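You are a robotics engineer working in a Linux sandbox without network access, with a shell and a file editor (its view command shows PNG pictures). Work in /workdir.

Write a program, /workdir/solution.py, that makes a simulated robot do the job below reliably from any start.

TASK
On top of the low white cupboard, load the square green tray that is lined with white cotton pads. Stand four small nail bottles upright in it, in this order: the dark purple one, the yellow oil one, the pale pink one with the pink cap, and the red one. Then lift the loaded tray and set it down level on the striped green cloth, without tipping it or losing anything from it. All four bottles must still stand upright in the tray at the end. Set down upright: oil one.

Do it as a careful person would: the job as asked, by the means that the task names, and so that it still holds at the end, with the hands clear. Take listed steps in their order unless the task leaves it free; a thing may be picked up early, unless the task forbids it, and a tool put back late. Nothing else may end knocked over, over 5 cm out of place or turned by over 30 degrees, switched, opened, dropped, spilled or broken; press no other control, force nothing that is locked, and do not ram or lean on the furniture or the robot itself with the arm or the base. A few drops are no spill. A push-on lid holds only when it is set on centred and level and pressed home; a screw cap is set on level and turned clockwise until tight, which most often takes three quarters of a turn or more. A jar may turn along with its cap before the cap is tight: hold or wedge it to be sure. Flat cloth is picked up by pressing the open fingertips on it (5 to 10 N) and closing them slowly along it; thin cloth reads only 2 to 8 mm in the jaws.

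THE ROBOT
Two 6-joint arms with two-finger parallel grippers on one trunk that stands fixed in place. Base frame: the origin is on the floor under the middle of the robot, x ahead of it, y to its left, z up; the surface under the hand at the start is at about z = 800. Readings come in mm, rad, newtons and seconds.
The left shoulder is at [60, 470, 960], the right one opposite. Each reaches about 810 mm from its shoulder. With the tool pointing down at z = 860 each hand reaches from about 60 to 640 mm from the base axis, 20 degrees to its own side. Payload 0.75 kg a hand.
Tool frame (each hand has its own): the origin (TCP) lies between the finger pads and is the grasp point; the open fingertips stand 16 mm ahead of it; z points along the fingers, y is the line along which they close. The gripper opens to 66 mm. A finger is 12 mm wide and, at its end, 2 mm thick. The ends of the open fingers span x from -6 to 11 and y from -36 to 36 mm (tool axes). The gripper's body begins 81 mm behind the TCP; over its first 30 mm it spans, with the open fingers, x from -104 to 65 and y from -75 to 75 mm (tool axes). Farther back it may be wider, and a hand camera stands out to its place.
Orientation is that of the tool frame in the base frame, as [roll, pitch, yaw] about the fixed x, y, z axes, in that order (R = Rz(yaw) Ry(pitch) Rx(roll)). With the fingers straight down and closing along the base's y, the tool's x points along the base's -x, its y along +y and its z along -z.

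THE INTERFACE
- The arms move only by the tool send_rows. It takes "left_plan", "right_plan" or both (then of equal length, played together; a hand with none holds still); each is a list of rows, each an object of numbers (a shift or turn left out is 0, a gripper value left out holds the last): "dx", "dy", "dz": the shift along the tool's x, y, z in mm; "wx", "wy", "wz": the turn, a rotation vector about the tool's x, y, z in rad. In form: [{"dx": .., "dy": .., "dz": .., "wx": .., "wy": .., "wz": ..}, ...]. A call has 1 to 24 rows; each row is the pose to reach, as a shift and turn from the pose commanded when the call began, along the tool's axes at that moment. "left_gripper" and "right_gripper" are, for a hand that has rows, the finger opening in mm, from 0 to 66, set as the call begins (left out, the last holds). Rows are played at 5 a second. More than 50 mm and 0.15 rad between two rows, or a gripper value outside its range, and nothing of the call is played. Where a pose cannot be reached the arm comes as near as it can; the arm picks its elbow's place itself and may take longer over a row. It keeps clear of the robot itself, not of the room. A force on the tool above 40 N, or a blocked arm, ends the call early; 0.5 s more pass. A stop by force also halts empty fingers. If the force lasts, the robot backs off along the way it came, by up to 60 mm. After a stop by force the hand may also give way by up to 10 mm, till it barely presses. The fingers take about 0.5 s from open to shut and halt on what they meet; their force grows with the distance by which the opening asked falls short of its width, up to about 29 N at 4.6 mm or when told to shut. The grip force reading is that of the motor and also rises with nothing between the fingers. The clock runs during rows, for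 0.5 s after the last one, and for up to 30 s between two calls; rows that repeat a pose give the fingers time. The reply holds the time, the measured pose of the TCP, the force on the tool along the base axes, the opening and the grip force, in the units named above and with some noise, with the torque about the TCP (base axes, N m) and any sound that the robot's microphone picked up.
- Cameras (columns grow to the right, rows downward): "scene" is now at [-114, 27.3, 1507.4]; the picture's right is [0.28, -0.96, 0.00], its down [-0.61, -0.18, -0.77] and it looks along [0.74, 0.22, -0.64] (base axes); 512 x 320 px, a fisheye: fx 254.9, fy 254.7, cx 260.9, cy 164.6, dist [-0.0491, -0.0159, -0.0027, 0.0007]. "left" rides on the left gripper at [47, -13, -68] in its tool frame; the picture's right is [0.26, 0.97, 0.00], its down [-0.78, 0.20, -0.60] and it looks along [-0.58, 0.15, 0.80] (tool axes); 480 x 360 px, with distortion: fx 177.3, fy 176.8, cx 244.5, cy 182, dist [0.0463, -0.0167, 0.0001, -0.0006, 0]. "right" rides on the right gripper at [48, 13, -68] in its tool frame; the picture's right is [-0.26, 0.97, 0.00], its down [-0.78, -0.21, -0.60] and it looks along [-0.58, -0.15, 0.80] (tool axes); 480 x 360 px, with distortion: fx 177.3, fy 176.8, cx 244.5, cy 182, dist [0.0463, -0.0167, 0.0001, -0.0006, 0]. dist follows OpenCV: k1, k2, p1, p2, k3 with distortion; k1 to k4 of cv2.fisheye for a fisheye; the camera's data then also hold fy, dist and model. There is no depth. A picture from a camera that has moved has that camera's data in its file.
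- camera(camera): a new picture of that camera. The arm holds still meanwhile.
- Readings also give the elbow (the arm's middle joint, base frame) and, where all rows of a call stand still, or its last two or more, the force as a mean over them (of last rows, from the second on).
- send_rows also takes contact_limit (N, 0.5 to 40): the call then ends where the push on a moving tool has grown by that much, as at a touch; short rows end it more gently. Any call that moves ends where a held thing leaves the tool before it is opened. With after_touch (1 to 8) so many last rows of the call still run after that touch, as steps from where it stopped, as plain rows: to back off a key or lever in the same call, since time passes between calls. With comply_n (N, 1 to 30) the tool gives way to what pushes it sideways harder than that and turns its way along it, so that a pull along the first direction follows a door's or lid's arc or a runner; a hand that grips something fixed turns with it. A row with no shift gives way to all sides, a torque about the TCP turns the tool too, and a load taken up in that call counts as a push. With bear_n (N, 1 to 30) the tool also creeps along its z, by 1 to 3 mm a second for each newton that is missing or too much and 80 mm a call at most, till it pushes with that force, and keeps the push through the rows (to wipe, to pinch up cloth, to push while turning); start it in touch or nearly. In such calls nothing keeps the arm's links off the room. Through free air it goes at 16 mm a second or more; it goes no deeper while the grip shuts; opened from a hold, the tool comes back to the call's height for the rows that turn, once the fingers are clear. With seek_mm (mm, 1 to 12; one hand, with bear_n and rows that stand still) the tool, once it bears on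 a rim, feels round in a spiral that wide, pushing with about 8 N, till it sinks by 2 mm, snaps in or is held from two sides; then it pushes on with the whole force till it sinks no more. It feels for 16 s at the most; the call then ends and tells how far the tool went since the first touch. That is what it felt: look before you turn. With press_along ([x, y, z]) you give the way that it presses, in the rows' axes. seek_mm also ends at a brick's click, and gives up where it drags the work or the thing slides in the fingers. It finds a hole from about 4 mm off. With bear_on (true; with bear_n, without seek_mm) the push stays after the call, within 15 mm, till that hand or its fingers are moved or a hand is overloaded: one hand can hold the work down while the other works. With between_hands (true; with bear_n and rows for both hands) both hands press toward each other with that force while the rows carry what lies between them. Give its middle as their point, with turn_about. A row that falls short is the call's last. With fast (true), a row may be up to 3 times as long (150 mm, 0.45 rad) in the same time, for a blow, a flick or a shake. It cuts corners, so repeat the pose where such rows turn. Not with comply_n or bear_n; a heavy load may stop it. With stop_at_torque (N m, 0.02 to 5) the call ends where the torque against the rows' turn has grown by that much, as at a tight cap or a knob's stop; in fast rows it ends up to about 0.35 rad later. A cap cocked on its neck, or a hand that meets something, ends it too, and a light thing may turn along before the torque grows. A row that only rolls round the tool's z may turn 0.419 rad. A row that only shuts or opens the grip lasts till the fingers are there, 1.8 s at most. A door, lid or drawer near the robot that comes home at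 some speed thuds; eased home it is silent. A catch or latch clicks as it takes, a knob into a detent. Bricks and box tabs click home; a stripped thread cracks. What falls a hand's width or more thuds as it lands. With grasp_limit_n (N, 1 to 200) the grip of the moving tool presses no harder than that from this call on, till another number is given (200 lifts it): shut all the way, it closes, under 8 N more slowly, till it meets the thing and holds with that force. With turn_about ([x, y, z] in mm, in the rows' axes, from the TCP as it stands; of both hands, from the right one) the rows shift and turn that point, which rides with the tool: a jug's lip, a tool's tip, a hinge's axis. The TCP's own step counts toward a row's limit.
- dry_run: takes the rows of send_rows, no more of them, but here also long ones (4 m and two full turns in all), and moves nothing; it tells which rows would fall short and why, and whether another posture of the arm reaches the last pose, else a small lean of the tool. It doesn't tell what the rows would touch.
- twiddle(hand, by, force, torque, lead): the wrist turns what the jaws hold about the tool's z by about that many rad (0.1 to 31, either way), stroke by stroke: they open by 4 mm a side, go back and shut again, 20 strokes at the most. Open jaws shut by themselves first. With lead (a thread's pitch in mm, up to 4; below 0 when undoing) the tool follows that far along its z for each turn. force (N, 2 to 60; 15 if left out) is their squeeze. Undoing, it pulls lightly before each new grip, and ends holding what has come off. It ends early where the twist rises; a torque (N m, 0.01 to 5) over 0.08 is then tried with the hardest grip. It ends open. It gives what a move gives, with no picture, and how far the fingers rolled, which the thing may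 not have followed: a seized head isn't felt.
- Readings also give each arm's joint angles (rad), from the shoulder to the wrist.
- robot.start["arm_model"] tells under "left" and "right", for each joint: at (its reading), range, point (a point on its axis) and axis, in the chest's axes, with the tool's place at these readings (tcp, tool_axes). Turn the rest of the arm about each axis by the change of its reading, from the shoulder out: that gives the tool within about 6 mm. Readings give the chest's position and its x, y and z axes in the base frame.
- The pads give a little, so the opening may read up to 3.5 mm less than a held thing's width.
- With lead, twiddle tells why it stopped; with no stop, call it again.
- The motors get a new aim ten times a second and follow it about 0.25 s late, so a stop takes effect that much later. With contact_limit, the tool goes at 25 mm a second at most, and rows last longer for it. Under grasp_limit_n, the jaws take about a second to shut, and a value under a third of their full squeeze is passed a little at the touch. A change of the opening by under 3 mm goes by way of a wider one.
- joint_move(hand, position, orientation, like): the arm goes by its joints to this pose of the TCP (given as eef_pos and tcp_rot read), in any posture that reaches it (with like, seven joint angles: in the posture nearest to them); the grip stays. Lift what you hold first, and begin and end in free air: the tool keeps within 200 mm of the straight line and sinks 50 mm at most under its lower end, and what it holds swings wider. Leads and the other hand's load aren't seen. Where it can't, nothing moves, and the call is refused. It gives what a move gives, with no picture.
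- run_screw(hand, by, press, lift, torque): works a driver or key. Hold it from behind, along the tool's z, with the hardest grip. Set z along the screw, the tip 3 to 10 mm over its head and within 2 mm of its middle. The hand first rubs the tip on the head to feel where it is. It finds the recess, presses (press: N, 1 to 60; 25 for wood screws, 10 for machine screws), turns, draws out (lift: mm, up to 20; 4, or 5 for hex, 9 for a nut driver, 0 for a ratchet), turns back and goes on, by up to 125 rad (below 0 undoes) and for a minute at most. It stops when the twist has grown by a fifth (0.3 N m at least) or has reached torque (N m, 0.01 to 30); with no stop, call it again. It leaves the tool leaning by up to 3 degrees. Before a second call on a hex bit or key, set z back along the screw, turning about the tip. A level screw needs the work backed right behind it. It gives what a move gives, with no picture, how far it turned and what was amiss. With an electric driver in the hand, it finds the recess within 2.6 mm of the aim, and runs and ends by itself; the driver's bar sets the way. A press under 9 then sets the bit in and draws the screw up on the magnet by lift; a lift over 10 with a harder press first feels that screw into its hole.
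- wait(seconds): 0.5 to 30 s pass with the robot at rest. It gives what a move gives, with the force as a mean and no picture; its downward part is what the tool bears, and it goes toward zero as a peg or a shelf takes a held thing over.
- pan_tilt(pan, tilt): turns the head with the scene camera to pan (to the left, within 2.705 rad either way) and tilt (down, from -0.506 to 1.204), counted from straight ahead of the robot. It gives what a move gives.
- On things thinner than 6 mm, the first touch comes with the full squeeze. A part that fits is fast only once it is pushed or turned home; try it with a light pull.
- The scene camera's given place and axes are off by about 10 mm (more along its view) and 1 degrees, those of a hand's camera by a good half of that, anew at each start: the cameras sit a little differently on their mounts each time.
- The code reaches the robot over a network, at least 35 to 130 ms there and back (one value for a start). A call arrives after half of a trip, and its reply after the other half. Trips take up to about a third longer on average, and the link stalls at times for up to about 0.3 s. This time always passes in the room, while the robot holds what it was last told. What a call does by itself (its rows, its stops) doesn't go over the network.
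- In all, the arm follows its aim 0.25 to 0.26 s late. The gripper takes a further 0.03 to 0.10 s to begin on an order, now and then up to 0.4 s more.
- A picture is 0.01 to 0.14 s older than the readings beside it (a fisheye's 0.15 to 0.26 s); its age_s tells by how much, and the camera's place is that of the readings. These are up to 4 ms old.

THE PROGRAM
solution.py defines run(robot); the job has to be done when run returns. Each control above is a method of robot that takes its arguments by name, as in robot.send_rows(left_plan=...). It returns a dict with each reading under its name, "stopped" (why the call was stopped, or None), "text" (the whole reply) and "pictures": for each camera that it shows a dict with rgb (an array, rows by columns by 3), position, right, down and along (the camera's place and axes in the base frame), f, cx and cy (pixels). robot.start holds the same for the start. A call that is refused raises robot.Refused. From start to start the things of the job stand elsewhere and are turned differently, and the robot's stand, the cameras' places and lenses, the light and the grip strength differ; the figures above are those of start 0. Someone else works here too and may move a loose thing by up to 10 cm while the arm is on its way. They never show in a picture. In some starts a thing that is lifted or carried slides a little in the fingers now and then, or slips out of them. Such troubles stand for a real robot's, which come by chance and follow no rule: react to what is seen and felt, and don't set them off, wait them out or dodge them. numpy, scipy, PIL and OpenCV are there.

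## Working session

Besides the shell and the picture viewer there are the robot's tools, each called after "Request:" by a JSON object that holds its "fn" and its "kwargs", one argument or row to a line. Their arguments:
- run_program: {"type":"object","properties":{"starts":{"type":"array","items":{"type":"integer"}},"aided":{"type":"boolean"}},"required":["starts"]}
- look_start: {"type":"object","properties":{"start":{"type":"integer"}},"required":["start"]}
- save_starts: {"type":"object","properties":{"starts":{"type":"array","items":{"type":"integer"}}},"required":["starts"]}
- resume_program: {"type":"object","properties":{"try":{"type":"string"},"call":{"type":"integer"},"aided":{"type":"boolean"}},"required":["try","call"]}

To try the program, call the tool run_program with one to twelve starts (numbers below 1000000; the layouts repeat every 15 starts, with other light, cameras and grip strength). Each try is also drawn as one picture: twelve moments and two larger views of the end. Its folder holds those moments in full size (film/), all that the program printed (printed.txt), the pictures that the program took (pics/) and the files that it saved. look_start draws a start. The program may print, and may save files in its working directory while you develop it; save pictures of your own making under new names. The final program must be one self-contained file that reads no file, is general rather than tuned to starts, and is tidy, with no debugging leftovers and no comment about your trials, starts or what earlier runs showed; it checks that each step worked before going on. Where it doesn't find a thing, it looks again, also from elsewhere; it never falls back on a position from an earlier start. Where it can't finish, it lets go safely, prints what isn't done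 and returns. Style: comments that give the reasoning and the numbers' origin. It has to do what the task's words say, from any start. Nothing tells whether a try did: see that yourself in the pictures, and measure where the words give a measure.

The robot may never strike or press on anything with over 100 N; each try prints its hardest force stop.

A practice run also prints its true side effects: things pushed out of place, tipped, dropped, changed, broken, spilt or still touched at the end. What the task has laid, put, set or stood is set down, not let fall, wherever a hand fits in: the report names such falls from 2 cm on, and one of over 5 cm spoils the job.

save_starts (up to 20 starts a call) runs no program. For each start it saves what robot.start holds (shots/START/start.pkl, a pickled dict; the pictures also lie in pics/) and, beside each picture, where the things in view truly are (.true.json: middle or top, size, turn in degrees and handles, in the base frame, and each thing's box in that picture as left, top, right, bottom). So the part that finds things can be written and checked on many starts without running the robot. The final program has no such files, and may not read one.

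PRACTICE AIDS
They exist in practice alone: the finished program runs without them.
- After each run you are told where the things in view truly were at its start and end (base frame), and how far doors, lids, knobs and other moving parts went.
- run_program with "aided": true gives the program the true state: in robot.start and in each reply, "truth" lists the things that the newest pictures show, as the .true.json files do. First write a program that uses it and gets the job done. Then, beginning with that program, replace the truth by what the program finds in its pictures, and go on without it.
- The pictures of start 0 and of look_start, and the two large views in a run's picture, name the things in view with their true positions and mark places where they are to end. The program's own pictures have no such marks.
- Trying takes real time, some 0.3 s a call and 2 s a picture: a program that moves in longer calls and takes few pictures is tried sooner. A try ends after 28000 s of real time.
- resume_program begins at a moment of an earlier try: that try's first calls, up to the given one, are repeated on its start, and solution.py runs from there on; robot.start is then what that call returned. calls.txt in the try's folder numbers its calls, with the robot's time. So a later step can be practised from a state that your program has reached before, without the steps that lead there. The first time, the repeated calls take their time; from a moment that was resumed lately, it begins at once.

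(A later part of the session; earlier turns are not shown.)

View /workdir/runs/003_start0/film.png

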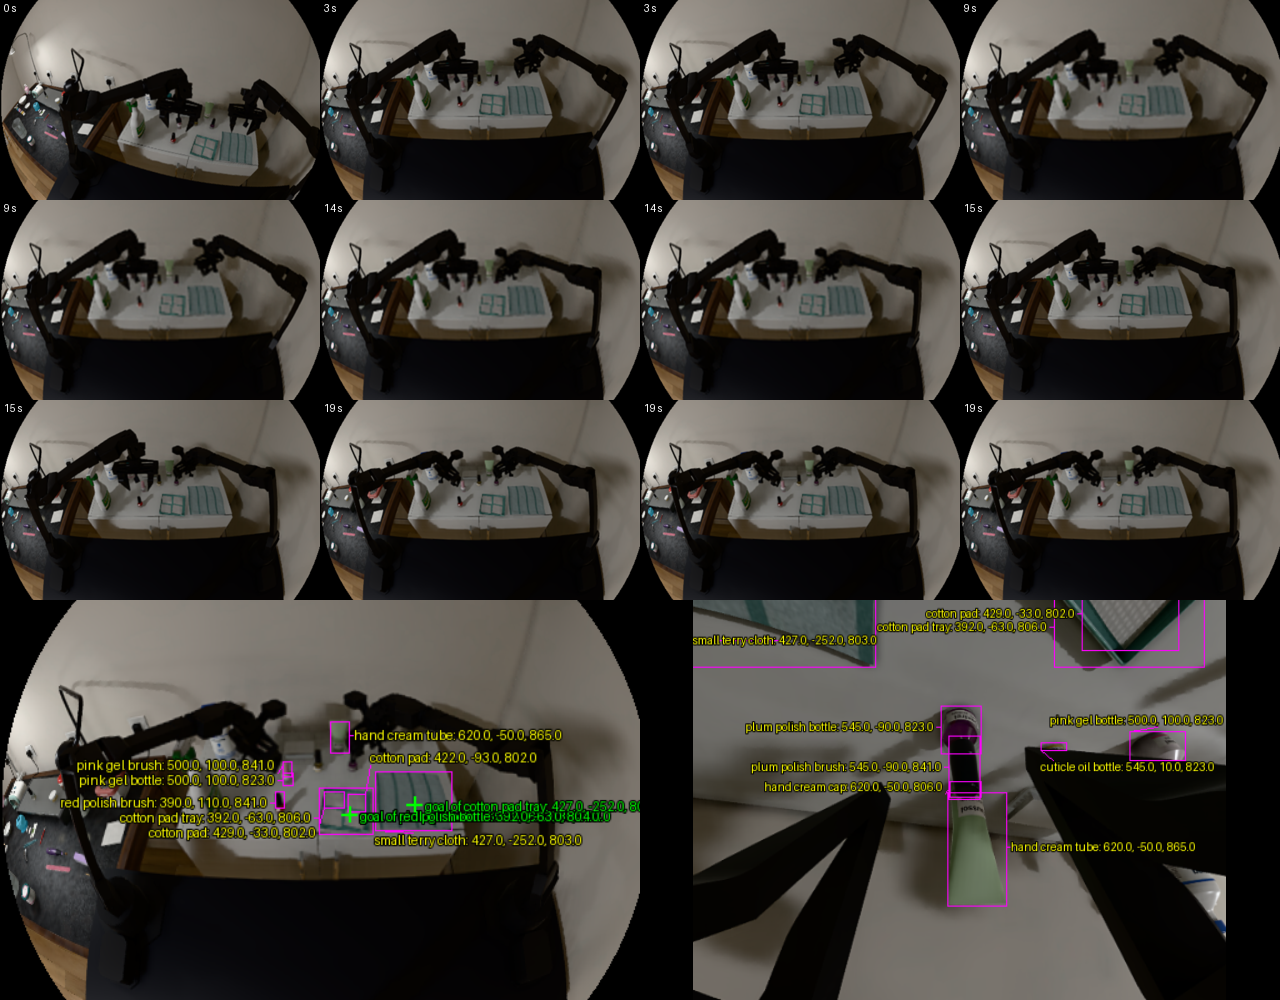

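View /workdir/view/a.png

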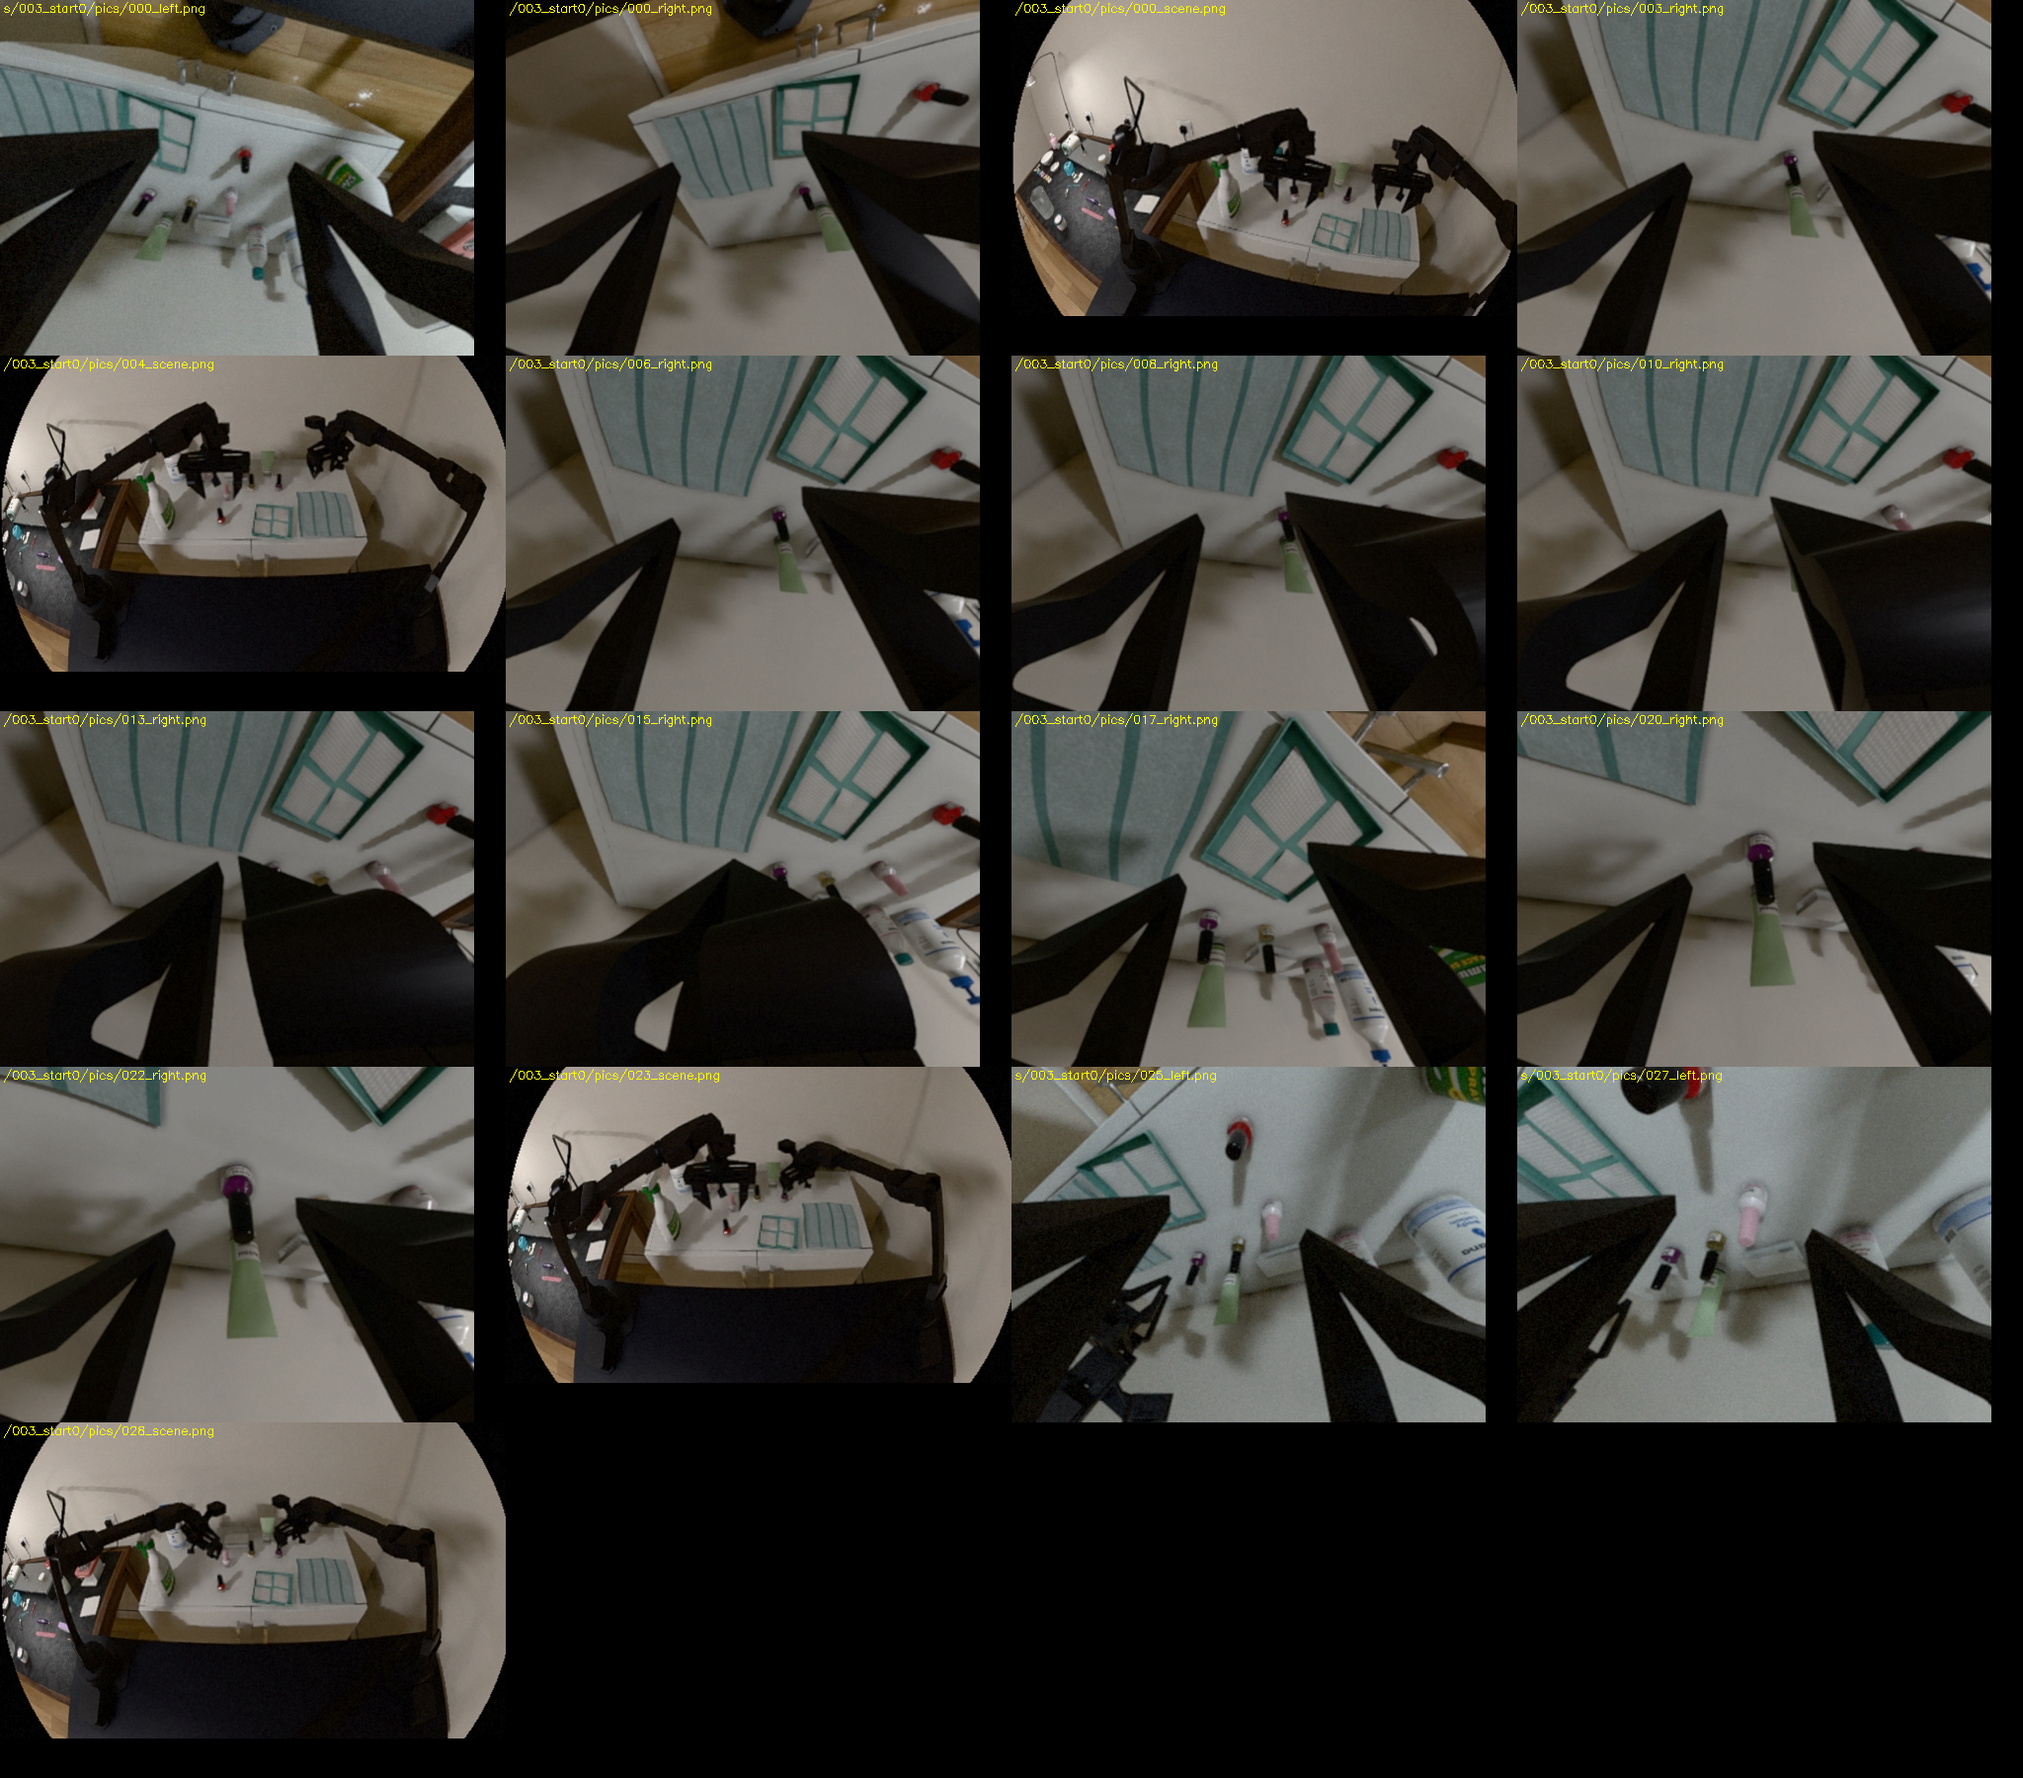

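```bash
cd /workdir; cat > crop.py <<'E'
import cv2,numpy as np,sys
# crop.py out scale gamma file:x0,y0,x1,y1 ...
out=sys.argv[1];sc=float(sys.argv[2]);g=float(sys.argv[3]);ims=[]
for a in sys.argv[4:]:
    f,b=a.split(':');x0,y0,x1,y1=map(int,b.split(','))
    i=cv2.imread(f)[y0:y1,x0:x1].astype(float);i=i/np.percentile(i,99.5)
    i=(255*np.clip(i,0,1)**g).astype(np.uint8)
    ims.append(cv2.resize(i,None,fx=sc,fy=sc,interpolation=cv2.INTER_CUBIC))
h=max(i.shape[0] for i in ims)
cv2.imwrite(out,np.hstack([np.pad(i,((0,h-i.shape[0]),(0,4),(0,0))) for i in ims]))
E
P=runs/003_start0/pics; python3 crop.py view/a.png 4.5 0.8 $P/017_right.png:170,0,390,290 $P/022_right.png:140,80,300,220
```

```text
(no output)
```

View /workdir/view/a.png

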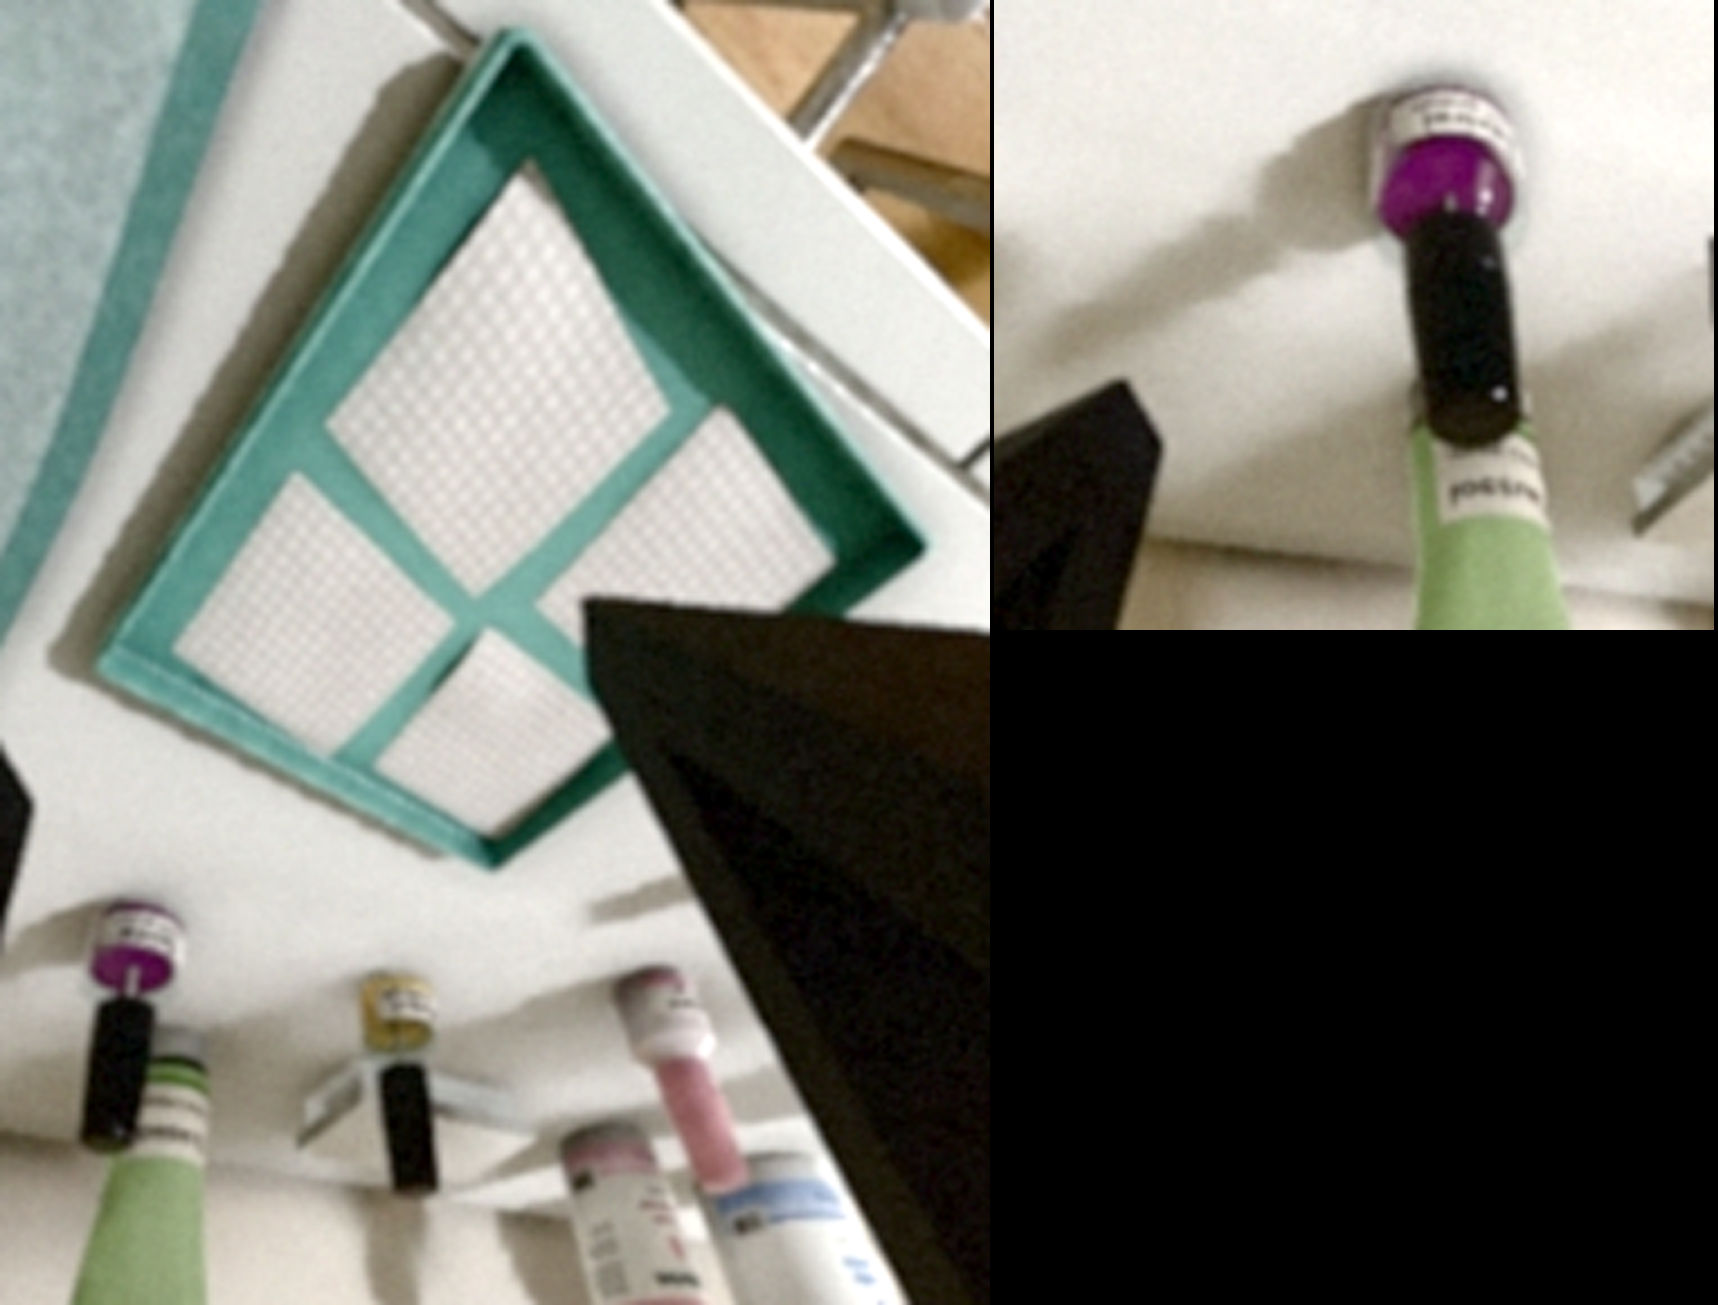

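```bash
cd /workdir; mkdir -p dev; cat > dev/base.py <<'E'
import numpy as np, pickle, cv2
from scipy.spatial.transform import Rotation as Ro
np.set_printoptions(precision=2,suppress=True,linewidth=200)
SH={'left':np.array([60,470,960.]),'right':np.array([60,-470,960.])}
def pose(r,h): return np.array(r[h+'_eef_pos'],float),Ro.from_euler('xyz',r[h+'_tcp_rot']).as_matrix()
def rz(d): return Ro.from_euler('z',d,degrees=True).as_matrix()
def ry(d): return Ro.from_euler('y',d,degrees=True).as_matrix()
def rx(d): return Ro.from_euler('x',d,degrees=True).as_matrix()
def down(az,lean,roll=0): return rz(az)@ry(-lean)@np.diag([-1.,1,-1])@rz(roll)
def azim(h,p): return np.degrees(np.arctan2(p[1]-SH[h][1],p[0]-SH[h][0]))
def reach(h,p,R): return np.linalg.norm(np.array(p)-199.7*R[:,2]-SH[h])
class Arm:
    def __init__(s,robot,h):
        s.r=robot;s.h=h;s.p,s.R=pose(robot.start,h);s.verbose=False
    def go(s,p,R=None,grip=None,step=30,hold=1,**kw):
        R=s.R if R is None else R
        d=s.R.T@(np.array(p)-s.p);w=Ro.from_matrix(s.R.T@R).as_rotvec()
        n=int(min(24-hold,max(1,np.ceil(np.linalg.norm(d)/step),np.ceil(np.linalg.norm(w)/0.12))))
        rows=[dict(zip(['dx','dy','dz','wx','wy','wz'],map(float,np.r_[d,w]*min(1,(i+1)/n)))) for i in range(n+hold)]
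        a={s.h+'_plan':rows}
        if grip is not None:a[s.h+'_gripper']=grip
        r=s.r.send_rows(**a,**kw)
        s.p=np.array(p,float);s.R=R
        pm,Rm=pose(r,s.h)
        if s.verbose: print(s.h,'cmd',s.p,'err',pm-s.p,np.degrees(Ro.from_matrix(Rm@s.R.T).as_rotvec()),r['stopped'],r['clock'],r[s.h+'_force'],r[s.h+'_grip_width'])
        return r
def truth(r,name):
    for t in r['truth']['things'] if isinstance(r['truth'],dict) else r['truth']:
        if t['name']==name: return t
E
cat > solution.py <<'E'
import sys; sys.path.insert(0,'/workdir/dev')
from base import *
LOG=[]
def run(robot):
    rng=np.random.default_rng(int(robot.start['left_eef_pos'][0]*10))
    T=np.array(truth(robot.start,'cotton pad tray')['centre'])
    A={h:Arm(robot,h) for h in SH}
    def pic(c,tag):
        r=robot.camera(camera=c);r['tag']=tag;r['cmd']=(A[c].p,A[c].R);LOG.append(r);return r
    park={'left':[330,330,1130],'right':[330,-380,1060]}
    for h,o in [('right','left'),('left','right')]:
        A[o].go(park[o],down(azim(o,park[o]),0))
        a=A[h]
        p=np.array([450,-170 if h=='right' else 60,1040]);a.go(p,down(azim(h,p),30))
        for g in [66,44,22,0]:
            a.go(a.p,grip=g,hold=4);pic(h,'finger')
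        a.go(a.p,grip=66)
        n=0
        while n<(14 if h=='right' else 9):
            lean=rng.uniform(-5,35);az=azim(h,T)+rng.uniform(-15,15);R=down(az,lean,rng.uniform(-60,60) if rng.random()<.6 else 0)@rx(rng.uniform(-10,10))
            d=rng.uniform(190,270)
            ray=R@np.array([-np.sin(np.radians(12)),0,np.cos(np.radians(12))])
            p=T-d*ray-R@np.array([47,0,-68])
            if p[2]<915 or reach(h,p,R)>590 or p[0]>500 or p[1]>60: 
                if rng.random()<0.0005: n+=1
                continue
            a.go(p,R,hold=2);pic(h,'tray');n+=1
        a.go([a.p[0],a.p[1],1030],down(azim(h,a.p),30))
    pickle.dump((robot.start,LOG),open('log.pkl','wb'))
E
```

```text
(no output)
```

Request:
{"fn": "run_program", "kwargs": {
  "starts": [1,2,3,4,5,8],
  "aided": true
}}

```text
start 1: the program ran to its end; ended at 86 s after 70 calls; force stops 0; side effects: none; picture: runs/004_start1/film.png
truly, at the start (base frame, mm): plum polish bottle middle [545.0, -90.0, 823.0], turned -90.0 degrees; pad tray top [439.0, -11.0, 804.0], turned -11.0 degrees; cuticle oil bottle middle [545.0, 10.0, 823.0], turned -90.0 degrees; pink gel bottle middle [500.0, 100.0, 823.0], turned -90.0 degrees; red polish bottle middle [390.0, 110.0, 823.0], turned -90.0 degrees; cotton pad tray middle [439.0, -11.0, 806.0], turned -11.0 degrees; small terry cloth middle [427.0, -252.0, 803.0], its own corners [[328.0, -148.0, 803.0], [322.0, -346.0, 803.0], [521.0, -352.0, 803.0], [527.0, -155.0, 803.0]], 100% lying open; spray bottle trigger middle [363.0, 310.0, 1025.0], turned to -0.0 degrees (shut 0.0, open 20.0); red polish brush middle [390.0, 110.0, 841.0], turned -90.0 degrees; spray bottle middle [400.0, 310.0, 935.0], turned 0.0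 degrees; pink gel brush middle [500.0, 100.0, 841.0], turned -90.0 degrees; cotton pad middle [419.0, 28.0, 802.0], its own corners [[387.0, 6.0, 802.0], [437.0, 0.0, 802.0], [450.0, 49.0, 802.0], [400.0, 55.0, 802.0]], 100% lying open; cotton pad middle [408.0, -32.0, 802.0], its own corners [[375.0, -50.0, 802.0], [423.0, -61.0, 802.0], [442.0, -14.0, 802.0], [392.0, -3.0, 802.0]], 100% lying open; cotton pad middle [478.0, 17.0, 802.0], its own corners [[447.0, -7.0, 802.0], [497.0, -10.0, 802.0], [508.0, 40.0, 802.0], [458.0, 43.0, 802.0]], 100% lying open; cuticle oil brush middle [545.0, 10.0, 841.0], turned -90.0 degrees; cotton pad middle [467.0, -42.0, 802.0], its own corners [[434.0, -63.0, 802.0], [484.0, -71.0, 802.0], [500.0, -23.0, 802.0], [450.0, -14.0, 802.0]], 100% lying open
truly, at the end (base frame, mm): plum polish bottle middle [545.0, -90.0, 823.0], turned -90.0 degrees; pad tray top [439.0, -11.0, 804.0], turned -11.0 degrees; cuticle oil bottle middle [545.0, 10.0, 823.0], turned -90.0 degrees; pink gel bottle middle [500.0, 100.0, 823.0], turned -90.0 degrees; red polish bottle middle [390.0, 110.0, 823.0], turned -90.0 degrees; cotton pad tray middle [439.0, -11.0, 806.0], turned -11.0 degrees; small terry cloth middle [427.0, -252.0, 803.0], its own corners [[328.0, -148.0, 803.0], [322.0, -346.0, 803.0], [521.0, -352.0, 803.0], [527.0, -155.0, 803.0]], 100% lying open; red polish brush middle [390.0, 110.0, 841.0], turned -90.0 degrees; cuticle oil brush middle [545.0, 10.0, 841.0], turned -90.0 degrees; pink gel brush middle [500.0, 100.0, 841.0], turned -90.0 degrees; cotton pad middle [419.0, 28.0, 802.0], its own corners [[387.0, 6.0, 802.0], [437.0, 0.0, 802.0], [450.0, 49.0, 802.0], [400.0, 55.0, 802.0]], 100% lying open; cotton pad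 middle [408.0, -32.0, 802.0], its own corners [[375.0, -50.0, 802.0], [423.0, -61.0, 802.0], [442.0, -14.0, 802.0], [392.0, -3.0, 802.0]], 100% lying open; cotton pad middle [478.0, 17.0, 802.0], its own corners [[447.0, -7.0, 802.0], [497.0, -10.0, 802.0], [508.0, 40.0, 802.0], [458.0, 43.0, 802.0]], 100% lying open; cotton pad middle [467.0, -42.0, 802.0], its own corners [[434.0, -63.0, 802.0], [484.0, -71.0, 802.0], [500.0, -23.0, 802.0], [450.0, -14.0, 802.0]], 100% lying open; plum polish brush middle [545.0, -90.0, 841.0], turned -90.0 degrees; hand cream tube middle [620.0, -50.0, 865.0], turned 90.0 degrees
truly, parts that move: spray bottle trigger turns from 0 (shut) to 20 (open) degrees: -0 at the start, -0 to -0 on the way, -0 at the end; body lotion pump bottle pump slides from 0 (shut) to 13 (open) mm: -0 at the start, -0 to -0 on the way, -0 at the end

start 2: the program ran to its end; ended at 84 s after 70 calls; force stops 0; side effects: none; picture: runs/004_start2/film.png
truly, at the start (base frame, mm): plum polish bottle middle [545.0, -90.0, 823.0], turned -90.0 degrees; pad tray top [411.0, -8.0, 804.0], turned -90.0 degrees; cuticle oil bottle middle [545.0, 10.0, 823.0], turned -90.0 degrees; pink gel bottle middle [500.0, 100.0, 823.0], turned -90.0 degrees; red polish bottle middle [390.0, 110.0, 823.0], turned -90.0 degrees; cotton pad tray middle [411.0, -8.0, 806.0], turned -90.0 degrees; small terry cloth middle [427.0, -252.0, 803.0], its own corners [[328.0, -148.0, 803.0], [322.0, -346.0, 803.0], [521.0, -352.0, 803.0], [527.0, -155.0, 803.0]], 100% lying open; spray bottle trigger middle [363.0, 310.0, 1025.0], turned to -0.0 degrees (shut 0.0, open 20.0); red polish brush middle [390.0, 110.0, 841.0], turned -90.0 degrees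; spray bottle middle [400.0, 310.0, 935.0], turned 0.0 degrees; cotton pad middle [386.0, -41.0, 802.0], its own corners [[360.0, -13.0, 802.0], [361.0, -64.0, 802.0], [411.0, -70.0, 802.0], [410.0, -19.0, 802.0]], 100% lying open; pink gel brush middle [500.0, 100.0, 841.0], turned -90.0 degrees; cotton pad middle [385.0, 18.0, 802.0], its own corners [[361.0, 48.0, 802.0], [359.0, -2.0, 802.0], [409.0, -11.0, 802.0], [410.0, 39.0, 802.0]], 100% lying open; cotton pad middle [446.0, -41.0, 802.0], its own corners [[417.0, -15.0, 802.0], [423.0, -65.0, 802.0], [474.0, -66.0, 802.0], [468.0, -16.0, 802.0]], 100% lying open; plum polish brush middle [545.0, -90.0, 841.0], turned -90.0 degrees; cotton pad middle [445.0, 19.0, 802.0], its own corners [[418.0, 46.0, 802.0], [422.0, -4.0, 802.0], [472.0, -8.0, 802.0], [469.0, 43.0, 802.0]], 100% lying open
truly, at the end (base frame, mm): plum polish bottle middle [545.0, -90.0, 823.0], turned -90.0 degrees; pad tray top [411.0, -8.0, 804.0], turned -90.0 degrees; cuticle oil bottle middle [545.0, 10.0, 823.0], turned -90.0 degrees; pink gel bottle middle [500.0, 100.0, 823.0], turned -90.0 degrees; red polish bottle middle [390.0, 110.0, 823.0], turned -90.0 degrees; cotton pad tray middle [411.0, -8.0, 806.0], turned -90.0 degrees; small terry cloth middle [427.0, -252.0, 803.0], its own corners [[328.0, -148.0, 803.0], [322.0, -346.0, 803.0], [521.0, -352.0, 803.0], [527.0, -155.0, 803.0]], 100% lying open; red polish brush middle [390.0, 110.0, 841.0], turned -90.0 degrees; pink gel brush middle [500.0, 100.0, 841.0], turned -90.0 degrees; cotton pad middle [385.0, 18.0, 802.0], its own corners [[361.0, 48.0, 802.0], [359.0, -2.0, 802.0], [409.0, -11.0, 802.0], [410.0, 39.0, 802.0]], 100% lying open; cuticle oil brush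 middle [545.0, 10.0, 841.0], turned -90.0 degrees; cotton pad middle [445.0, 19.0, 802.0], its own corners [[418.0, 46.0, 802.0], [422.0, -4.0, 802.0], [472.0, -8.0, 802.0], [469.0, 43.0, 802.0]], 100% lying open; cotton pad middle [386.0, -41.0, 802.0], its own corners [[360.0, -13.0, 802.0], [361.0, -64.0, 802.0], [411.0, -70.0, 802.0], [410.0, -19.0, 802.0]], 100% lying open; cotton pad middle [446.0, -41.0, 802.0], its own corners [[417.0, -15.0, 802.0], [423.0, -65.0, 802.0], [474.0, -66.0, 802.0], [468.0, -16.0, 802.0]], 100% lying open; plum polish brush middle [545.0, -90.0, 841.0], turned -90.0 degrees; hand cream tube middle [620.0, -50.0, 865.0], turned 90.0 degrees
truly, parts that move: spray bottle trigger turns from 0 (shut) to 20 (open) degrees: -0 at the start, -0 to -0 on the way, -0 at the end; body lotion pump bottle pump slides from 0 (shut) to 13 (open) mm: -0 at the start, -0 to -0 on the way, -0 at the end

start 3: the program ran to its end; ended at 76 s after 70 calls; force stops 0; side effects: none; picture: runs/004_start3/film.png
truly, at the start (base frame, mm): plum polish bottle middle [545.0, -90.0, 823.0], turned -90.0 degrees; pad tray top [415.0, -26.0, 804.0], turned -54.0 degrees; cuticle oil bottle middle [545.0, 10.0, 823.0], turned -90.0 degrees; pink gel bottle middle [500.0, 100.0, 823.0], turned -90.0 degrees; red polish bottle middle [390.0, 110.0, 823.0], turned -90.0 degrees; cotton pad tray middle [415.0, -26.0, 806.0], turned -54.0 degrees; small terry cloth middle [427.0, -252.0, 803.0], its own corners [[328.0, -148.0, 803.0], [322.0, -346.0, 803.0], [521.0, -352.0, 803.0], [527.0, -155.0, 803.0]], 100% lying open; spray bottle trigger middle [363.0, 310.0, 1025.0], turned to -0.0 degrees (shut 0.0, open 20.0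); red polish brush middle [390.0, 110.0, 841.0], turned -90.0 degrees; spray bottle middle [400.0, 310.0, 935.0], turned 0.0 degrees; pink gel brush middle [500.0, 100.0, 841.0], turned -90.0 degrees; cotton pad middle [427.0, 16.0, 802.0], its own corners [[389.0, 22.0, 802.0], [421.0, -17.0, 802.0], [465.0, 10.0, 802.0], [433.0, 49.0, 802.0]], 100% lying open; cotton pad middle [379.0, -20.0, 802.0], its own corners [[342.0, -10.0, 802.0], [369.0, -51.0, 802.0], [415.0, -30.0, 802.0], [387.0, 12.0, 802.0]], 100% lying open; cotton pad middle [414.0, -68.0, 802.0], its own corners [[376.0, -60.0, 802.0], [406.0, -100.0, 802.0], [451.0, -76.0, 802.0], [421.0, -36.0, 802.0]], 100% lying open; lid middle [620.0, 190.0, 927.0], turned -90.0 degrees; cuticle oil brush middle [545.0, 10.0, 841.0], turned -90.0 degrees
truly, at the end (base frame, mm): plum polish bottle middle [545.0, -90.0, 823.0], turned -90.0 degrees; pad tray top [415.0, -26.0, 804.0], turned -54.0 degrees; cuticle oil bottle middle [545.0, 10.0, 823.0], turned -90.0 degrees; pink gel bottle middle [500.0, 100.0, 823.0], turned -90.0 degrees; red polish bottle middle [390.0, 110.0, 823.0], turned -90.0 degrees; cotton pad tray middle [415.0, -26.0, 806.0], turned -54.0 degrees; small terry cloth middle [427.0, -252.0, 803.0], its own corners [[328.0, -148.0, 803.0], [322.0, -346.0, 803.0], [521.0, -352.0, 803.0], [527.0, -155.0, 803.0]], 100% lying open; red polish brush middle [390.0, 110.0, 841.0], turned -90.0 degrees; pink gel brush middle [500.0, 100.0, 841.0], turned -90.0 degrees; cuticle oil brush middle [545.0, 10.0, 841.0], turned -90.0 degrees; cotton pad middle [427.0, 16.0, 802.0], its own corners [[389.0, 22.0, 802.0], [421.0, -17.0, 802.0], [465.0, 10.0, 802.0], [433.0, 49.0, 802.0]], 100%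 lying open; cotton pad middle [379.0, -20.0, 802.0], its own corners [[342.0, -10.0, 802.0], [369.0, -51.0, 802.0], [415.0, -30.0, 802.0], [387.0, 12.0, 802.0]], 100% lying open; cotton pad middle [462.0, -32.0, 802.0], its own corners [[424.0, -28.0, 802.0], [458.0, -65.0, 802.0], [500.0, -37.0, 802.0], [466.0, 0.0, 802.0]], 100% lying open; plum polish brush middle [545.0, -90.0, 841.0], turned -90.0 degrees; cotton pad middle [414.0, -68.0, 802.0], its own corners [[376.0, -60.0, 802.0], [406.0, -100.0, 802.0], [451.0, -76.0, 802.0], [421.0, -36.0, 802.0]], 100% lying open; hand cream tube middle [620.0, -50.0, 865.0], turned 90.0 degrees
truly, parts that move: spray bottle trigger turns from 0 (shut) to 20 (open) degrees: -0 at the start, -0 to -0 on the way, -0 at the end; body lotion pump bottle pump slides from 0 (shut) to 13 (open) mm: -0 at the start, -0 to -0 on the way, -0 at the end

start 4: the program ran to its end; ended at 84 s after 70 calls; force stops 0; side effects: none; picture: runs/004_start4/film.png
truly, at the start (base frame, mm): plum polish bottle middle [495.0, -90.0, 823.0], turned -90.0 degrees; pad tray top [355.0, -62.0, 804.0], turned -92.0 degrees; cuticle oil bottle middle [495.0, 10.0, 823.0], turned -90.0 degrees; pink gel bottle middle [450.0, 100.0, 823.0], turned -90.0 degrees; red polish bottle middle [340.0, 110.0, 823.0], turned -90.0 degrees; cotton pad tray middle [355.0, -62.0, 806.0], turned -92.0 degrees; small terry cloth middle [377.0, -252.0, 803.0], its own corners [[278.0, -148.0, 803.0], [272.0, -346.0, 803.0], [471.0, -352.0, 803.0], [477.0, -155.0, 803.0]], 100% lying open; red polish brush middle [340.0, 110.0, 841.0], turned -90.0 degrees; spray bottle trigger middle [313.0, 310.0, 1025.0], turned to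 -0.0 degrees (shut 0.0, open 20.0); pink gel brush middle [450.0, 100.0, 841.0], turned -90.0 degrees; cotton pad middle [328.0, -94.0, 802.0], its own corners [[303.0, -65.0, 802.0], [302.0, -115.0, 802.0], [352.0, -124.0, 802.0], [354.0, -73.0, 802.0]], 100% lying open; cotton pad middle [388.0, -96.0, 802.0], its own corners [[361.0, -69.0, 802.0], [365.0, -120.0, 802.0], [416.0, -123.0, 802.0], [411.0, -72.0, 802.0]], 100% lying open; plum polish brush middle [495.0, -90.0, 841.0], turned -90.0 degrees; cotton pad middle [330.0, -35.0, 802.0], its own corners [[307.0, -4.0, 802.0], [303.0, -54.0, 802.0], [353.0, -65.0, 802.0], [357.0, -15.0, 802.0]], 100% lying open; spray bottle middle [350.0, 310.0, 935.0], turned 0.0 degrees; cotton pad middle [390.0, -36.0, 802.0], its own corners [[364.0, -8.0, 802.0], [366.0, -59.0, 802.0], [416.0, -64.0, 802.0], [415.0, -14.0, 802.0]], 100% lying open
truly, at the end (base frame, mm): plum polish bottle middle [495.0, -90.0, 823.0], turned -90.0 degrees; pad tray top [355.0, -62.0, 804.0], turned -92.0 degrees; cuticle oil bottle middle [495.0, 10.0, 823.0], turned -90.0 degrees; pink gel bottle middle [450.0, 100.0, 823.0], turned -90.0 degrees; red polish bottle middle [340.0, 110.0, 823.0], turned -90.0 degrees; cotton pad tray middle [355.0, -62.0, 806.0], turned -92.0 degrees; small terry cloth middle [377.0, -252.0, 803.0], its own corners [[278.0, -148.0, 803.0], [272.0, -346.0, 803.0], [471.0, -352.0, 803.0], [477.0, -155.0, 803.0]], 100% lying open; red polish brush middle [340.0, 110.0, 841.0], turned -90.0 degrees; cotton pad middle [330.0, -35.0, 802.0], its own corners [[307.0, -4.0, 802.0], [303.0, -54.0, 802.0], [353.0, -65.0, 802.0], [357.0, -15.0, 802.0]], 100% lying open; pink gel brush middle [450.0, 100.0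, 841.0], turned -90.0 degrees; cotton pad middle [390.0, -36.0, 802.0], its own corners [[364.0, -8.0, 802.0], [366.0, -59.0, 802.0], [416.0, -64.0, 802.0], [415.0, -14.0, 802.0]], 100% lying open; cotton pad middle [328.0, -94.0, 802.0], its own corners [[303.0, -65.0, 802.0], [302.0, -115.0, 802.0], [352.0, -124.0, 802.0], [354.0, -73.0, 802.0]], 100% lying open; cuticle oil brush middle [495.0, 10.0, 841.0], turned -90.0 degrees; cotton pad middle [388.0, -96.0, 802.0], its own corners [[361.0, -69.0, 802.0], [365.0, -120.0, 802.0], [416.0, -123.0, 802.0], [411.0, -72.0, 802.0]], 100% lying open; plum polish brush middle [495.0, -90.0, 841.0], turned -90.0 degrees; spray bottle trigger middle [313.0, 310.0, 1025.0], turned to -0.0 degrees (shut 0.0, open 20.0)
truly, parts that move: spray bottle trigger turns from 0 (shut) to 20 (open) degrees: -0 at the start, -0 to -0 on the way, -0 at the end; body lotion pump bottle pump slides from 0 (shut) to 13 (open) mm: -0 at the start, -0 to -0 on the way, -0 at the end

start 5: the program ran to its end; ended at 79 s after 70 calls; force stops 0; side effects: none; picture: runs/004_start5/film.png
truly, at the start (base frame, mm): plum polish bottle middle [545.0, -90.0, 823.0], turned -90.0 degrees; pad tray top [431.0, -25.0, 804.0], turned -107.0 degrees; cuticle oil bottle middle [545.0, 10.0, 823.0], turned -90.0 degrees; pink gel bottle middle [500.0, 100.0, 823.0], turned -90.0 degrees; red polish bottle middle [390.0, 110.0, 823.0], turned -90.0 degrees; cotton pad tray middle [431.0, -25.0, 806.0], turned -107.0 degrees; small terry cloth middle [427.0, -252.0, 803.0], its own corners [[328.0, -148.0, 803.0], [322.0, -346.0, 803.0], [521.0, -352.0, 803.0], [527.0, -155.0, 803.0]], 100% lying open; spray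 bottle trigger middle [363.0, 310.0, 1025.0], turned to -0.0 degrees (shut 0.0, open 20.0); red polish brush middle [390.0, 110.0, 841.0], turned -90.0 degrees; spray bottle middle [400.0, 310.0, 935.0], turned 0.0 degrees; pink gel brush middle [500.0, 100.0, 841.0], turned -90.0 degrees; plum polish brush middle [545.0, -90.0, 841.0], turned -90.0 degrees; cotton pad middle [397.0, -50.0, 802.0], its own corners [[380.0, -15.0, 802.0], [367.0, -64.0, 802.0], [413.0, -84.0, 802.0], [427.0, -35.0, 802.0]], 100% lying open; cotton pad middle [455.0, -66.0, 802.0], its own corners [[435.0, -34.0, 802.0], [426.0, -83.0, 802.0], [475.0, -99.0, 802.0], [483.0, -49.0, 802.0]], 100% lying open; cotton pad middle [414.0, 8.0, 802.0], its own corners [[399.0, 43.0, 802.0], [383.0, -4.0, 802.0], [428.0, -28.0, 802.0], [444.0, 20.0, 802.0]], 100% lying open; cotton pad middle [472.0, -9.0, 802.0], its own corners [[453.0, 25.0, 802.0], [442.0, -25.0, 802.0], [490.0, -43.0, 802.0], [501.0, 6.0, 802.0]], 100% lying open
truly, at the end (base frame, mm): plum polish bottle middle [545.0, -90.0, 823.0], turned -90.0 degrees; pad tray top [431.0, -25.0, 804.0], turned -107.0 degrees; cuticle oil bottle middle [545.0, 10.0, 823.0], turned -90.0 degrees; pink gel bottle middle [500.0, 100.0, 823.0], turned -90.0 degrees; red polish bottle middle [390.0, 110.0, 823.0], turned -90.0 degrees; cotton pad tray middle [431.0, -25.0, 806.0], turned -107.0 degrees; small terry cloth middle [427.0, -252.0, 803.0], its own corners [[328.0, -148.0, 803.0], [322.0, -346.0, 803.0], [521.0, -352.0, 803.0], [527.0, -155.0, 803.0]], 100% lying open; red polish brush middle [390.0, 110.0, 841.0], turned -90.0 degrees; pink gel brush middle [500.0, 100.0, 841.0], turned -90.0 degrees; cuticle oil brush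 middle [545.0, 10.0, 841.0], turned -90.0 degrees; cotton pad middle [414.0, 8.0, 802.0], its own corners [[399.0, 43.0, 802.0], [383.0, -4.0, 802.0], [428.0, -28.0, 802.0], [444.0, 20.0, 802.0]], 100% lying open; cotton pad middle [472.0, -9.0, 802.0], its own corners [[453.0, 25.0, 802.0], [442.0, -25.0, 802.0], [490.0, -43.0, 802.0], [501.0, 6.0, 802.0]], 100% lying open; cotton pad middle [397.0, -50.0, 802.0], its own corners [[380.0, -15.0, 802.0], [367.0, -64.0, 802.0], [413.0, -84.0, 802.0], [427.0, -35.0, 802.0]], 100% lying open; cotton pad middle [455.0, -66.0, 802.0], its own corners [[435.0, -34.0, 802.0], [426.0, -83.0, 802.0], [475.0, -99.0, 802.0], [483.0, -49.0, 802.0]], 100% lying open; plum polish brush middle [545.0, -90.0, 841.0], turned -90.0 degrees; hand cream tube middle [620.0, -50.0, 865.0], turned 90.0 degrees
truly, parts that move: spray bottle trigger turns from 0 (shut) to 20 (open) degrees: -0 at the start, -0 to -0 on the way, -0 at the end; body lotion pump bottle pump slides from 0 (shut) to 13 (open) mm: -0 at the start, -0 to -0 on the way, -0 at the end

start 8: the program ran to its end; ended at 89 s after 70 calls; force stops 0; side effects: none; picture: runs/004_start8/film.png
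truly, at the start (base frame, mm): plum polish bottle middle [545.0, -90.0, 823.0], turned -90.0 degrees; pad tray top [408.0, -24.0, 804.0], turned -110.0 degrees; cuticle oil bottle middle [545.0, 10.0, 823.0], turned -90.0 degrees; pink gel bottle middle [500.0, 100.0, 823.0], turned -90.0 degrees; red polish bottle middle [390.0, 110.0, 823.0], turned -90.0 degrees; cotton pad tray middle [408.0, -24.0, 806.0], turned -110.0 degrees; small terry cloth middle [427.0, -252.0, 803.0], its own corners [[328.0, -148.0, 803.0], [322.0, -346.0, 803.0], [521.0, -352.0, 803.0], [527.0, -155.0, 803.0]], 100% lying open; spray bottle trigger middle [363.0, 310.0, 1025.0], turned to -0.0 degrees (shut 0.0, open 20.0); red polish brush middle [390.0, 110.0, 841.0], turned -90.0 degrees; cotton pad middle [429.0, -67.0, 802.0], its own corners [[411.0, -33.0, 802.0], [399.0, -82.0, 802.0], [447.0, -101.0, 802.0], [458.0, -51.0, 802.0]], 100% lying open; plum polish brush middle [545.0, -90.0, 841.0], turned -90.0 degrees; cotton pad middle [372.0, -46.0, 802.0], its own corners [[358.0, -11.0, 802.0], [341.0, -58.0, 802.0], [386.0, -82.0, 802.0], [403.0, -34.0, 802.0]], 100% lying open; cotton pad middle [450.0, -11.0, 802.0], its own corners [[434.0, 24.0, 802.0], [419.0, -24.0, 802.0], [465.0, -45.0, 802.0], [480.0, 3.0, 802.0]], 100% lying open; cotton pad middle [393.0, 10.0, 802.0], its own corners [[381.0, 46.0, 802.0], [361.0, 0.0, 802.0], [405.0, -26.0, 802.0], [424.0, 20.0, 802.0]], 100% lying open; spray bottle middle [400.0, 310.0, 935.0], turned 0.0 degrees; pink gel brush middle [500.0, 100.0, 841.0], turned -90.0 degrees
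truly, at the end (base frame, mm): plum polish bottle middle [545.0, -90.0, 823.0], turned -90.0 degrees; pad tray top [408.0, -24.0, 804.0], turned -110.0 degrees; cuticle oil bottle middle [545.0, 10.0, 823.0], turned -90.0 degrees; pink gel bottle middle [500.0, 100.0, 823.0], turned -90.0 degrees; red polish bottle middle [390.0, 110.0, 823.0], turned -90.0 degrees; cotton pad tray middle [408.0, -24.0, 806.0], turned -110.0 degrees; small terry cloth middle [427.0, -252.0, 803.0], its own corners [[328.0, -148.0, 803.0], [322.0, -346.0, 803.0], [521.0, -352.0, 803.0], [527.0, -155.0, 803.0]], 100% lying open; red polish brush middle [390.0, 110.0, 841.0], turned -90.0 degrees; pink gel brush middle [500.0, 100.0, 841.0], turned -90.0 degrees; cotton pad middle [393.0, 10.0, 802.0], its own corners [[381.0, 46.0, 802.0], [361.0, 0.0, 802.0], [405.0, -26.0, 802.0], [424.0, 20.0, 802.0]], 100% lying open; cuticle oil brush middle [545.0, 10.0, 841.0], turned -90.0 degrees; cotton pad middle [450.0, -11.0, 802.0], its own corners [[434.0, 24.0, 802.0], [419.0, -24.0, 802.0], [465.0, -45.0, 802.0], [480.0, 3.0, 802.0]], 100% lying open; cotton pad middle [372.0, -46.0, 802.0], its own corners [[358.0, -11.0, 802.0], [341.0, -58.0, 802.0], [386.0, -82.0, 802.0], [403.0, -34.0, 802.0]], 100% lying open; cotton pad middle [429.0, -67.0, 802.0], its own corners [[411.0, -33.0, 802.0], [399.0, -82.0, 802.0], [447.0, -101.0, 802.0], [458.0, -51.0, 802.0]], 100% lying open; plum polish brush middle [545.0, -90.0, 841.0], turned -90.0 degrees; hand cream tube middle [620.0, -50.0, 865.0], turned 90.0 degrees
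truly, parts that move: spray bottle trigger turns from 0 (shut) to 20 (open) degrees: -0 at the start, -0 to -0 on the way, -0 at the end; body lotion pump bottle pump slides from 0 (shut) to 13 (open) mm: -0 at the start, -0 to -0 on the way, -0 at the end
```

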